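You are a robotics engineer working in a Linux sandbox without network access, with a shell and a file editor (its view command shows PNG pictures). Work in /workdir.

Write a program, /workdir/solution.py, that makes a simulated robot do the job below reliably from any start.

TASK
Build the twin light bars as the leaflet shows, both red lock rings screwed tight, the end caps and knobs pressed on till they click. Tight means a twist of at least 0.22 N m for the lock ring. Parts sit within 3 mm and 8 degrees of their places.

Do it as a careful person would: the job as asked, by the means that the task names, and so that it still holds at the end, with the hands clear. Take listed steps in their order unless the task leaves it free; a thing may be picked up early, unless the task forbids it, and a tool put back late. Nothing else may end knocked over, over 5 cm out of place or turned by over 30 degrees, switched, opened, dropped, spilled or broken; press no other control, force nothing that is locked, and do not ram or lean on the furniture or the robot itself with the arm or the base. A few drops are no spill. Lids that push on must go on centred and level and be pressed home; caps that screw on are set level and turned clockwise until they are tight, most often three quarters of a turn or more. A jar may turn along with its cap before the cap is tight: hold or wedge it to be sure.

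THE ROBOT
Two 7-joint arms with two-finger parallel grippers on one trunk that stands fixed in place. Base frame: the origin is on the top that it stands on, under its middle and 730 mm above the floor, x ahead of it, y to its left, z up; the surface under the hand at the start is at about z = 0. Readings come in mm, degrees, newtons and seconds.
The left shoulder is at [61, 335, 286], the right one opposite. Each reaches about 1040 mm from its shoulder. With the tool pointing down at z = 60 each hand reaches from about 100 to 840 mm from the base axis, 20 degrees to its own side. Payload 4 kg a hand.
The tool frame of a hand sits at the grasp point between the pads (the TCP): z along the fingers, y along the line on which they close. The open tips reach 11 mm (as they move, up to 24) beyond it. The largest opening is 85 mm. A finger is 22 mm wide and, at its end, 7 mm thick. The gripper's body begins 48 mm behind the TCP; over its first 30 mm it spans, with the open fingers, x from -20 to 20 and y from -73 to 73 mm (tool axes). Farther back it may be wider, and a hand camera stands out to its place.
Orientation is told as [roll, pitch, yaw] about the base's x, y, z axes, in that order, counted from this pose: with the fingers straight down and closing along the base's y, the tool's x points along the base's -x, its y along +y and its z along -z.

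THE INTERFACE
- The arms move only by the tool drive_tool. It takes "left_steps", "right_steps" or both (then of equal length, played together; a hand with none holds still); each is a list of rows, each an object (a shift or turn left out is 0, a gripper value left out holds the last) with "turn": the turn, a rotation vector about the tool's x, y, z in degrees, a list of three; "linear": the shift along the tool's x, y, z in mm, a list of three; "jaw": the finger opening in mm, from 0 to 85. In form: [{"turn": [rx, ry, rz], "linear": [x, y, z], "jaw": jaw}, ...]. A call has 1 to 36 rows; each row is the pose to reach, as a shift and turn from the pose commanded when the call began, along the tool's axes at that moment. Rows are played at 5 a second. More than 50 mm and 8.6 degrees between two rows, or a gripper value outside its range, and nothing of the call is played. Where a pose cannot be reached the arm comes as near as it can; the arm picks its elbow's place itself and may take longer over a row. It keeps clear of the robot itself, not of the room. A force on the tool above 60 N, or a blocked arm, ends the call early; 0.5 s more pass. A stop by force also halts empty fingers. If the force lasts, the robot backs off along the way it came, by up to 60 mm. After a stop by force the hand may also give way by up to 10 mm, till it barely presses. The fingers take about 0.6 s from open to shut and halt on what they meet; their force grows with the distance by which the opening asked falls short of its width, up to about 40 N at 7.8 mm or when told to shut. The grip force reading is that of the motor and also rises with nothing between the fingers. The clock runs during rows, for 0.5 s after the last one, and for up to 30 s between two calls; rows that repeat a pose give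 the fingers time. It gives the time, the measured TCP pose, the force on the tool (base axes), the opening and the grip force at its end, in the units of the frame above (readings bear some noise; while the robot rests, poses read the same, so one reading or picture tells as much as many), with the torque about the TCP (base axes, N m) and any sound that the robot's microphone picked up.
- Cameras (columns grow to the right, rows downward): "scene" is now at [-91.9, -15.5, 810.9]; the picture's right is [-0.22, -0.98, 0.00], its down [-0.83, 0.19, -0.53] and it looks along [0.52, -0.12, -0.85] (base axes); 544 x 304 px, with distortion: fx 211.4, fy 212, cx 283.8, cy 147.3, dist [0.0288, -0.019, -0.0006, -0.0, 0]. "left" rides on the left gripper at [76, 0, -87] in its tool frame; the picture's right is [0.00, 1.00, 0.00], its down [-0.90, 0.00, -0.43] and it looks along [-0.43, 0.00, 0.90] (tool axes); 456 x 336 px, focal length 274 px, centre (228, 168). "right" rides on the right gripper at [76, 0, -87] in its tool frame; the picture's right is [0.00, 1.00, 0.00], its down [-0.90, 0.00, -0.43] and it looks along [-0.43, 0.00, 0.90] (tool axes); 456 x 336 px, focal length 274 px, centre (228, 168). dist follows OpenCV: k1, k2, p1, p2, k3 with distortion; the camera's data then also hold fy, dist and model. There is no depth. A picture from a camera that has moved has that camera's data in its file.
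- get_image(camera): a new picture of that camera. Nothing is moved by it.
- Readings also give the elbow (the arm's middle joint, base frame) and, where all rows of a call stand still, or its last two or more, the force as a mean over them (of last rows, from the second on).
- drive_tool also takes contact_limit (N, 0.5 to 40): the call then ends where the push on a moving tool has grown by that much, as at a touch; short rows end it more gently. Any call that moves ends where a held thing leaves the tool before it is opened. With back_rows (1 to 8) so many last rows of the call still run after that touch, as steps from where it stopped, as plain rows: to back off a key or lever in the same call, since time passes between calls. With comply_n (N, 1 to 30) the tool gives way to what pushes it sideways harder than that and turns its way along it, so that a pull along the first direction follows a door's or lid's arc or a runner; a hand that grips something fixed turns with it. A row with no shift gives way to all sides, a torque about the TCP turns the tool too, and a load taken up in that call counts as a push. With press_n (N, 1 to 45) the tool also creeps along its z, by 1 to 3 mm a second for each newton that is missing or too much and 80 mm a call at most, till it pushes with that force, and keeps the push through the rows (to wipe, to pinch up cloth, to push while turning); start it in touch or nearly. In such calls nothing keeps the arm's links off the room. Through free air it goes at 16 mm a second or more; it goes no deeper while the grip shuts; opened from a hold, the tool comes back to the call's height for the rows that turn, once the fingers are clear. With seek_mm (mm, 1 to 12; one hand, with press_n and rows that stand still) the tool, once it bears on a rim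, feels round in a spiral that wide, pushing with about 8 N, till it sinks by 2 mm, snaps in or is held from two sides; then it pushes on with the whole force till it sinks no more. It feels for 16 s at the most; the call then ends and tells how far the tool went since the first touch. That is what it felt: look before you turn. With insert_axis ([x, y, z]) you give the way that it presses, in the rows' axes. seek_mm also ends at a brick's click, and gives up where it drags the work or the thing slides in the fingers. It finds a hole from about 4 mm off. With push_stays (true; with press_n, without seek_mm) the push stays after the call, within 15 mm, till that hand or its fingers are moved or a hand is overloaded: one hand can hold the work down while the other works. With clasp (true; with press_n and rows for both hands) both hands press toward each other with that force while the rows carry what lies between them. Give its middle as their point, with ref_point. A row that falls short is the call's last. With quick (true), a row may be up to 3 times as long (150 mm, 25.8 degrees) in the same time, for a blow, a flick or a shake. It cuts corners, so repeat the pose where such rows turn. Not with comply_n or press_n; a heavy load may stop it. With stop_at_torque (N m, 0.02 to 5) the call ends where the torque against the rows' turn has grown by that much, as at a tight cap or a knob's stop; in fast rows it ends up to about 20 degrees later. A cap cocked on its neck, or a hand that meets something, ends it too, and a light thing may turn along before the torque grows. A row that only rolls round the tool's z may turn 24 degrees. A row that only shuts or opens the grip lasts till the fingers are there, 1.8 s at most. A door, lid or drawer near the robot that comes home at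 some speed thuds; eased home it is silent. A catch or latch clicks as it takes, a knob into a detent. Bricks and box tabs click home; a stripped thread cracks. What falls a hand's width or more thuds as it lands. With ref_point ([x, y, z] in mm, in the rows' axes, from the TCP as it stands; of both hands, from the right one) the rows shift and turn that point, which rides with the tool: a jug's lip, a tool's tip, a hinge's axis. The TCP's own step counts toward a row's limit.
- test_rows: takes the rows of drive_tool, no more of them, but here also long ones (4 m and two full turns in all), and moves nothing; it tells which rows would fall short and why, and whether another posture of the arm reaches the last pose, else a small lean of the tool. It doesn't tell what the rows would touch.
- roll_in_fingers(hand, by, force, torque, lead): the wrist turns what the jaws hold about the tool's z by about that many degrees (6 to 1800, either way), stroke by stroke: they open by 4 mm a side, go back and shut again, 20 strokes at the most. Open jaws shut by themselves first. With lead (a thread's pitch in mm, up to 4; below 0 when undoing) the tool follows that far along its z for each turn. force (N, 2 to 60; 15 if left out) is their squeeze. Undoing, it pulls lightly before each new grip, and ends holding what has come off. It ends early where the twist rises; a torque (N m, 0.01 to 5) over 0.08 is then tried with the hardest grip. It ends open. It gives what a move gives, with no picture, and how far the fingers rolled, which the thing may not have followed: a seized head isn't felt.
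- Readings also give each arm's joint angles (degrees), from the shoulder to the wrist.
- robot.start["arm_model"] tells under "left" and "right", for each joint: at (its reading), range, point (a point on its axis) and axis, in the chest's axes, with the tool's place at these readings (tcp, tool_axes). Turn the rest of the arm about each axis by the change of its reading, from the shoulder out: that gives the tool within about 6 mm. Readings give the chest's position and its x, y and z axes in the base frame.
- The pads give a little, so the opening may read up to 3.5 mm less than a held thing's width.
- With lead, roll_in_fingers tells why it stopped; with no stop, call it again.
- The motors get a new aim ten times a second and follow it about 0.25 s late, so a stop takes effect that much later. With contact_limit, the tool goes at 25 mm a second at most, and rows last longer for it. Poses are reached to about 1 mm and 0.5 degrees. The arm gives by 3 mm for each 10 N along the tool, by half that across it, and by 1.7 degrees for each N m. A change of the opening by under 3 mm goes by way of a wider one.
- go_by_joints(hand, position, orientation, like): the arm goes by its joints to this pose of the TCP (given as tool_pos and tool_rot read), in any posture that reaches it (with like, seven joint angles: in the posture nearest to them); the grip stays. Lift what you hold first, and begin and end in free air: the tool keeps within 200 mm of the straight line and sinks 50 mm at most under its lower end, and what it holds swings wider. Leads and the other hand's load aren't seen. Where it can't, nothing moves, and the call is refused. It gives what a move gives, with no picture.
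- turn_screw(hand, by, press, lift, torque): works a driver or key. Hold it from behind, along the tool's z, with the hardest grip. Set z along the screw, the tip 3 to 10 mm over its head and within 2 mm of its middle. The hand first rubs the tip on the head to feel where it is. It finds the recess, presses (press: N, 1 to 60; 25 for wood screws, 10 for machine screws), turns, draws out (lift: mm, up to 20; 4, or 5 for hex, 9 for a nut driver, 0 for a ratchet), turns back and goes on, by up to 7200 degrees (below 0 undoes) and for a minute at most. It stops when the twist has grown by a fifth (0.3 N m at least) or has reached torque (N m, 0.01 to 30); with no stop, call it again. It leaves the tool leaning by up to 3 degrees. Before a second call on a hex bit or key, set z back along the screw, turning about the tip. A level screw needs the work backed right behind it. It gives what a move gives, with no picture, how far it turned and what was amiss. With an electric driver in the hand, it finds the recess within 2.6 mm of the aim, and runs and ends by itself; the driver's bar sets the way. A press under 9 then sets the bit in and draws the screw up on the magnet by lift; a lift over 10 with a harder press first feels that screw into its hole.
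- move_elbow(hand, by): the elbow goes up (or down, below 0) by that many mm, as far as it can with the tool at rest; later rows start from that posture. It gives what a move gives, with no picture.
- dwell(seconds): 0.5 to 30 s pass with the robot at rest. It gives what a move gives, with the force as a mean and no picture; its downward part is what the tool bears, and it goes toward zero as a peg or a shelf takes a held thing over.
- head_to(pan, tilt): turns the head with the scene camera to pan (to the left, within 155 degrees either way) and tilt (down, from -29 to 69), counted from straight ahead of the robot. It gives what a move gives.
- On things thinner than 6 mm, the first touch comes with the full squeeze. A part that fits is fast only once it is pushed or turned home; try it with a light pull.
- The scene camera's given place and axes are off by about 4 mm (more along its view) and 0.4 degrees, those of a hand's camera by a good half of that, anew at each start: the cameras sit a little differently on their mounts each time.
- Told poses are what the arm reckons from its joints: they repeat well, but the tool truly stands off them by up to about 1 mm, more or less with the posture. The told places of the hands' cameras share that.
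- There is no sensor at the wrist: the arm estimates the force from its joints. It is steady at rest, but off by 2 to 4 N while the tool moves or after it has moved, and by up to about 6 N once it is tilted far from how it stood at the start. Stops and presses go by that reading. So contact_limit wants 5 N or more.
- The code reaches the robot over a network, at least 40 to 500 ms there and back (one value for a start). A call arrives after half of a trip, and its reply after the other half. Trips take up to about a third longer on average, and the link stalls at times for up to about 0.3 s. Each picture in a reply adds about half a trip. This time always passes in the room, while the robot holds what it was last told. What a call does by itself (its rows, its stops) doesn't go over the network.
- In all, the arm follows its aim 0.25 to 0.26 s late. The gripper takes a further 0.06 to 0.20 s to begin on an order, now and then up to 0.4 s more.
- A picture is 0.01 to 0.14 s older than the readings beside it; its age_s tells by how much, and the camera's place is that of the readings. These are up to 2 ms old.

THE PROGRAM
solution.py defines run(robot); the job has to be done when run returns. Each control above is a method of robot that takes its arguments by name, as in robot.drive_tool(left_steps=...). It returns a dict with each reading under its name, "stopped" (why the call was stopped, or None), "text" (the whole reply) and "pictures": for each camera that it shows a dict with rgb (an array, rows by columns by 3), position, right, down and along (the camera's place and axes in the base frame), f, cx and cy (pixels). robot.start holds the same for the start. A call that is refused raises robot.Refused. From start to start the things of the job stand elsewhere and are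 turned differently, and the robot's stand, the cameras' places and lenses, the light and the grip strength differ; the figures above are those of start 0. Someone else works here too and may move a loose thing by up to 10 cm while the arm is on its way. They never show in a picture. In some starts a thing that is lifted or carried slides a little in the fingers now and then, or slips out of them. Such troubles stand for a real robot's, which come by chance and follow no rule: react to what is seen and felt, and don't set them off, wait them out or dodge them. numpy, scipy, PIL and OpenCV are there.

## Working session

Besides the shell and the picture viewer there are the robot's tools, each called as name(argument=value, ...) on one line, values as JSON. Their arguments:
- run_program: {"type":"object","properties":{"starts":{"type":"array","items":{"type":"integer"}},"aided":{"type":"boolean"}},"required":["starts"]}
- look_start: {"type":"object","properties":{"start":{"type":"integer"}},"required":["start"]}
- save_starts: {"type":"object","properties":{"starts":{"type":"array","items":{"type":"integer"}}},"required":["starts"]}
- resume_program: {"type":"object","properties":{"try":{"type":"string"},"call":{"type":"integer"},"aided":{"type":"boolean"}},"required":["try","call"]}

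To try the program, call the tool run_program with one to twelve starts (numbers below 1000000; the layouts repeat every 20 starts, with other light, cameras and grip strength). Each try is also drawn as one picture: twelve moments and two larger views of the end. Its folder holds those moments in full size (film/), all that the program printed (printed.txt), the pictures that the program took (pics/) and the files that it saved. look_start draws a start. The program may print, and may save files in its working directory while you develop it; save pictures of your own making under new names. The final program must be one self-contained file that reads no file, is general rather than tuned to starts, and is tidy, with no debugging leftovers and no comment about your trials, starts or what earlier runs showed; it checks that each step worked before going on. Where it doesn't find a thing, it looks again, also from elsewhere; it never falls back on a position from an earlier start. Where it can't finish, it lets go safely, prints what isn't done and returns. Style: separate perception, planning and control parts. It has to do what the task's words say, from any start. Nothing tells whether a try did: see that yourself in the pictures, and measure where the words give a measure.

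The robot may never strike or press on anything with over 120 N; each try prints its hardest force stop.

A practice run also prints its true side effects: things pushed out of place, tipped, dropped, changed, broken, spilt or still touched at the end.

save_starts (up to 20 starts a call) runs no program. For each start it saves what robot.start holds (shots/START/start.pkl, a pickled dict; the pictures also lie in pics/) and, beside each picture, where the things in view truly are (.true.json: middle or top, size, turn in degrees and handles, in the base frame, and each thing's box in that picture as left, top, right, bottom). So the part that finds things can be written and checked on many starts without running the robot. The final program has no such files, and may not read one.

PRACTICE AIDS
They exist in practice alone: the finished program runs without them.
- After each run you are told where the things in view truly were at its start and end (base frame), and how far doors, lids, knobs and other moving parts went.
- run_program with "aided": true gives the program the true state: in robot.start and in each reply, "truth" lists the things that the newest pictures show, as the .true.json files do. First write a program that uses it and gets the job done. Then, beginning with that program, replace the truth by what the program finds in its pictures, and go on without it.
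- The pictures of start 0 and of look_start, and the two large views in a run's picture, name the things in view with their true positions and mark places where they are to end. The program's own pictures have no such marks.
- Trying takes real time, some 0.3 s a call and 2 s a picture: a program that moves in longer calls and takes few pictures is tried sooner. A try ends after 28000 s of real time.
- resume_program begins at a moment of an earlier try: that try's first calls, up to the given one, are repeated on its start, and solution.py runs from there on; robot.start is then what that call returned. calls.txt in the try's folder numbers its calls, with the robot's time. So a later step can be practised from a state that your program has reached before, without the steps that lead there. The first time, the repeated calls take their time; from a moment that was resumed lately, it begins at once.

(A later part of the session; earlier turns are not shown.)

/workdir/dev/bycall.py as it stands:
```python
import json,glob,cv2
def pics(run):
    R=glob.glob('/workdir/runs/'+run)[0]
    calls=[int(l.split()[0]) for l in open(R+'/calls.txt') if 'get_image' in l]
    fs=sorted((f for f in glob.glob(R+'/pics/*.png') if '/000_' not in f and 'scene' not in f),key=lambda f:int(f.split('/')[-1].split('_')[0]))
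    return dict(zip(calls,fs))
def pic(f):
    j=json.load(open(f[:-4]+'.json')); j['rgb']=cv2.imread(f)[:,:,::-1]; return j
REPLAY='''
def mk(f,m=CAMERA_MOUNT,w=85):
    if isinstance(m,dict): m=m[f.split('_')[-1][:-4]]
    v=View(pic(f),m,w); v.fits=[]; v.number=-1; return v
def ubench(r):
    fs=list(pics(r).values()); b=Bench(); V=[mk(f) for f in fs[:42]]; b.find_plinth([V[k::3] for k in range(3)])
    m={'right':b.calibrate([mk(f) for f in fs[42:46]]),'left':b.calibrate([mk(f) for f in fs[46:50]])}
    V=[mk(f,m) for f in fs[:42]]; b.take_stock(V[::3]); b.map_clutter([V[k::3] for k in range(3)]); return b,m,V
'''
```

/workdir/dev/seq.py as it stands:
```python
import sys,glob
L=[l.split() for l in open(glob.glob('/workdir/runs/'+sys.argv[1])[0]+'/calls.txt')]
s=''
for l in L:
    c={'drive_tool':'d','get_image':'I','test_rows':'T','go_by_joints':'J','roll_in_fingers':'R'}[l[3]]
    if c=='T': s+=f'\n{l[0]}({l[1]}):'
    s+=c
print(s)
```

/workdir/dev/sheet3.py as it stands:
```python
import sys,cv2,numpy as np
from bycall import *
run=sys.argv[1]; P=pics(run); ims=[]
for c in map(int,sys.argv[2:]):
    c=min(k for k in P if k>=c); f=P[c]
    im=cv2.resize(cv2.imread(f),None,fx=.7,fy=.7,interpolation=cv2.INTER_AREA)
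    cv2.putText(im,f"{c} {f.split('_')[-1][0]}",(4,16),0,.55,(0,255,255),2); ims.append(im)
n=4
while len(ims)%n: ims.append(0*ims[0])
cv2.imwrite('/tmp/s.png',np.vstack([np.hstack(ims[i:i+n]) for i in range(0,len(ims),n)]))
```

View /workdir/runs/053_start802/film.png

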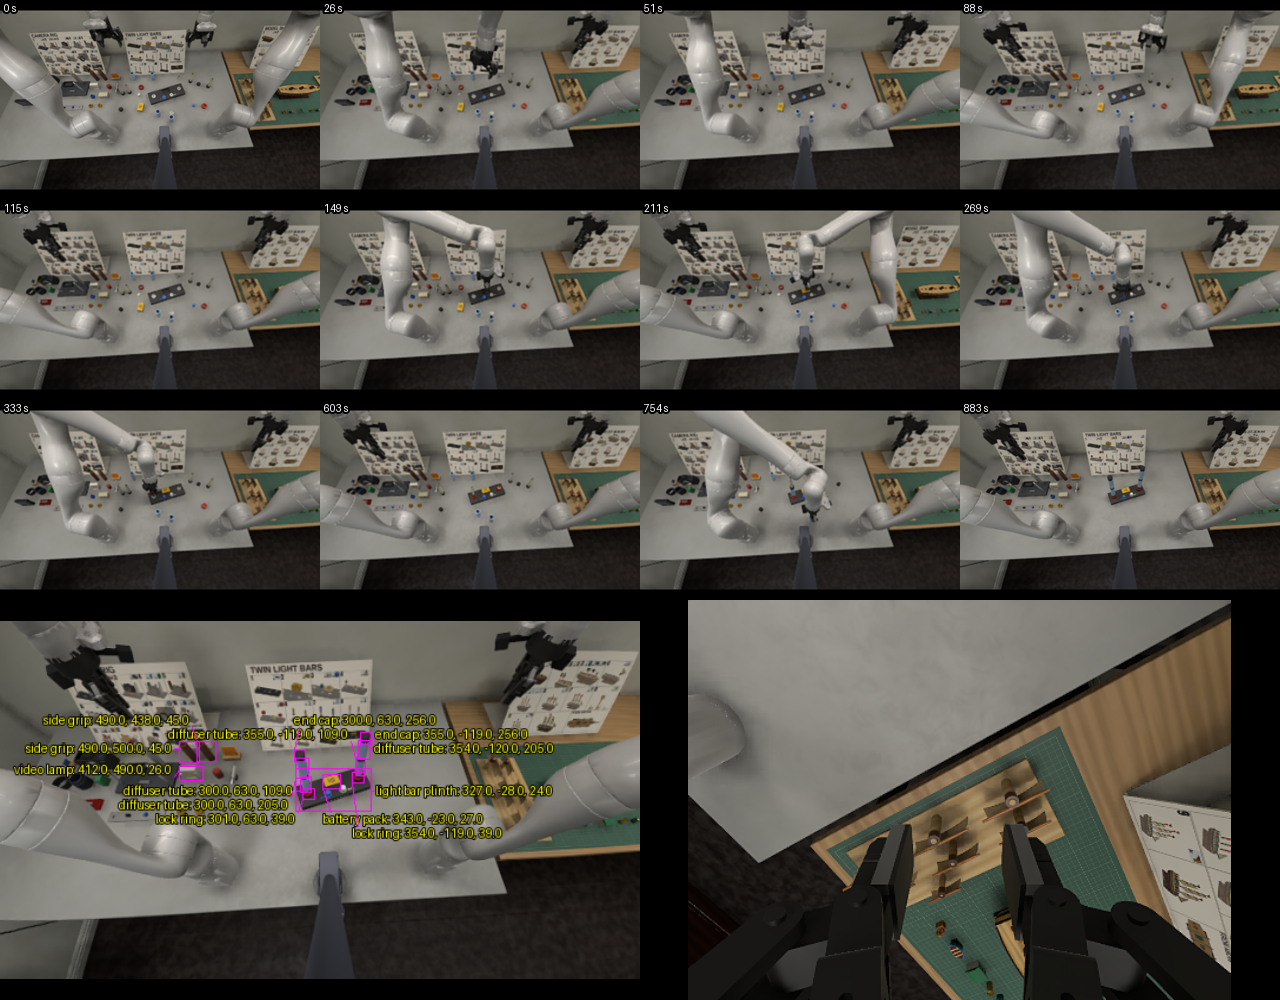

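```bash
cd /workdir/dev; python3 seq.py 053_start802 | head -8; python3 seq.py 053_start802 | tail -3; python3 seq.py 053_start804 | tail -22; python3 seq.py 053_start806 | tail -14
```

```text
dJdJdIdIdIdIdIdIdIdIdIdIdIdIdIdIdIdIdIdIdIdIdIddIdIdIdIdIdIdIdIdIdIdIdIdIdIdIdIdIdIdIdIdIddIdIdIdIdJdIdIdIdIdJ
111(181.2):TddIddIddIddIddddI
129(211.8):TdIddIddIddIddddId
147(241.2):TddIddIddIddIddddI
165(269.7):TdIddIddIddIddddI
182(292.2):TdIddIddIddIddddI
199(318.5):TdIddIddIddIdddddIdRRdI
222(443.9):TdIddIddIddIdddddIdRRdI
371(780.6):TdIddIddIddIdddddIdJ
391(820.9):TdIddIddIddIddddI
408(848.2):TdIddIddIddIddddIddJ
200(340.0):TdIddIddIddIdddddIdRRdI
223(468.7):TdIddIddIddIdddddIdRRdI
246(607.9):TdIddIddIddIddddIdJ
265(644.9):TdIddIddIddIddddI
282(669.8):TdIddIddIddIddddId
300(706.1):TdIddIddIddIdddddI
318(741.2):TdIddIdddddIdIdIdIdIdIdIddIdIdIdIdIdIdIddIdIdIdIdI
368(843.2):TdIddIddIdddddJdIdIdIdI
391(900.4):TdIddIddIddIddddIdJ
410(933.8):TddIddIddIddIddddId
429(969.5):TddIddIdddddIdIdIdIdIdIdIddIdIdIdIdIdIdIddIdIdIdIdI
480(1077.2):TdIddIddIdddddJdIdIdIdI
503(1132.8):TdIddIddIddIdddddIdJ
523(1173.1):TddIddIddIddIdddddIdJ
544(1217.0):TdIddIddIddIddddI
561(1246.7):TdIddIddIdIdIdIdIdIdIddIdIdIdIdIdIdIddIddIddddIdI
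610(1359.7):TddJ
614(1371.7):TddIddIdddddIdIdIdIdIdIdIdJdIdIdIdIdIdIdIddIdIdIdIdIdJ
668(1501.7):TdIddIddIdddddJdIdIdIdI
691(1561.0):Td
693(1568.9):TdIddIddIdddddIdIdIdIdJ
716(1627.4):TdIddIddIddIddddIddJ
210(362.5):TdIddIddIddIddddI
227(383.7):TdIddIddIddIdddddIdRRdIdJ
252(521.8):TddIddIddIddIdddddIdRRdI
276(654.0):TdIddIddIddIddddI
293(679.8):TdIddIddIddIddddIdJ
312(713.2):TdIddIddIddIdddddId
331(753.3):TdIddIddIddIddddId
349(791.2):TdIddIddIddIddddI
366(819.2):TdIddIdddddJdIdIdIdIdIdIdIddIdIdIdIdIdIdIddIdIdIdIdI
418(935.6):TdIddIddIddIddddId
436(967.8):TdIddIddIddIddddId
454(1003.6):TdIddIddIddIddddI
471(1033.4):TdIddIddIddIddddI
488(1060.3):TdIddIddIddIddddIddJ
```

```bash
cd /workdir/dev; python3 sheet3.py 053_start802 145 164 399 416; cp /tmp/s.png /tmp/a.png; python3 sheet3.py 053_start804 361 365 473 477 660 664 686 710; cp /tmp/s.png /tmp/b.png; python3 sheet3.py 053_start806 371 411 415 420; python3 -c "
import cv2,numpy as np
cv2.imwrite('/tmp/s.png',np.vstack([cv2.imread(f) for f in ('/tmp/a.png','/tmp/b.png','/tmp/s.png')]))"; cd ..; cmp solution.py runs/053_start806/solution.py && echo same
```

```text
same
```

View /tmp/s.png

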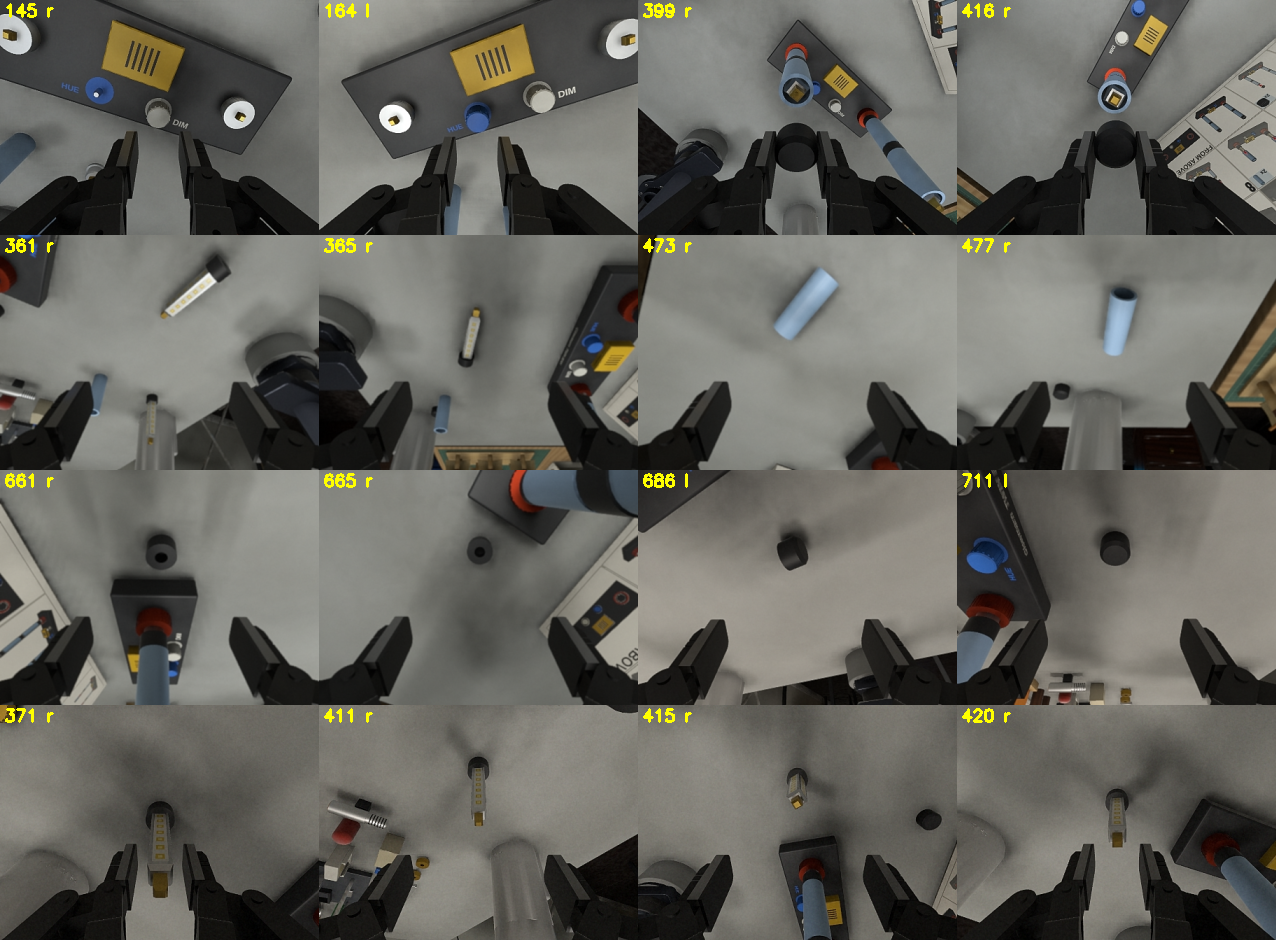

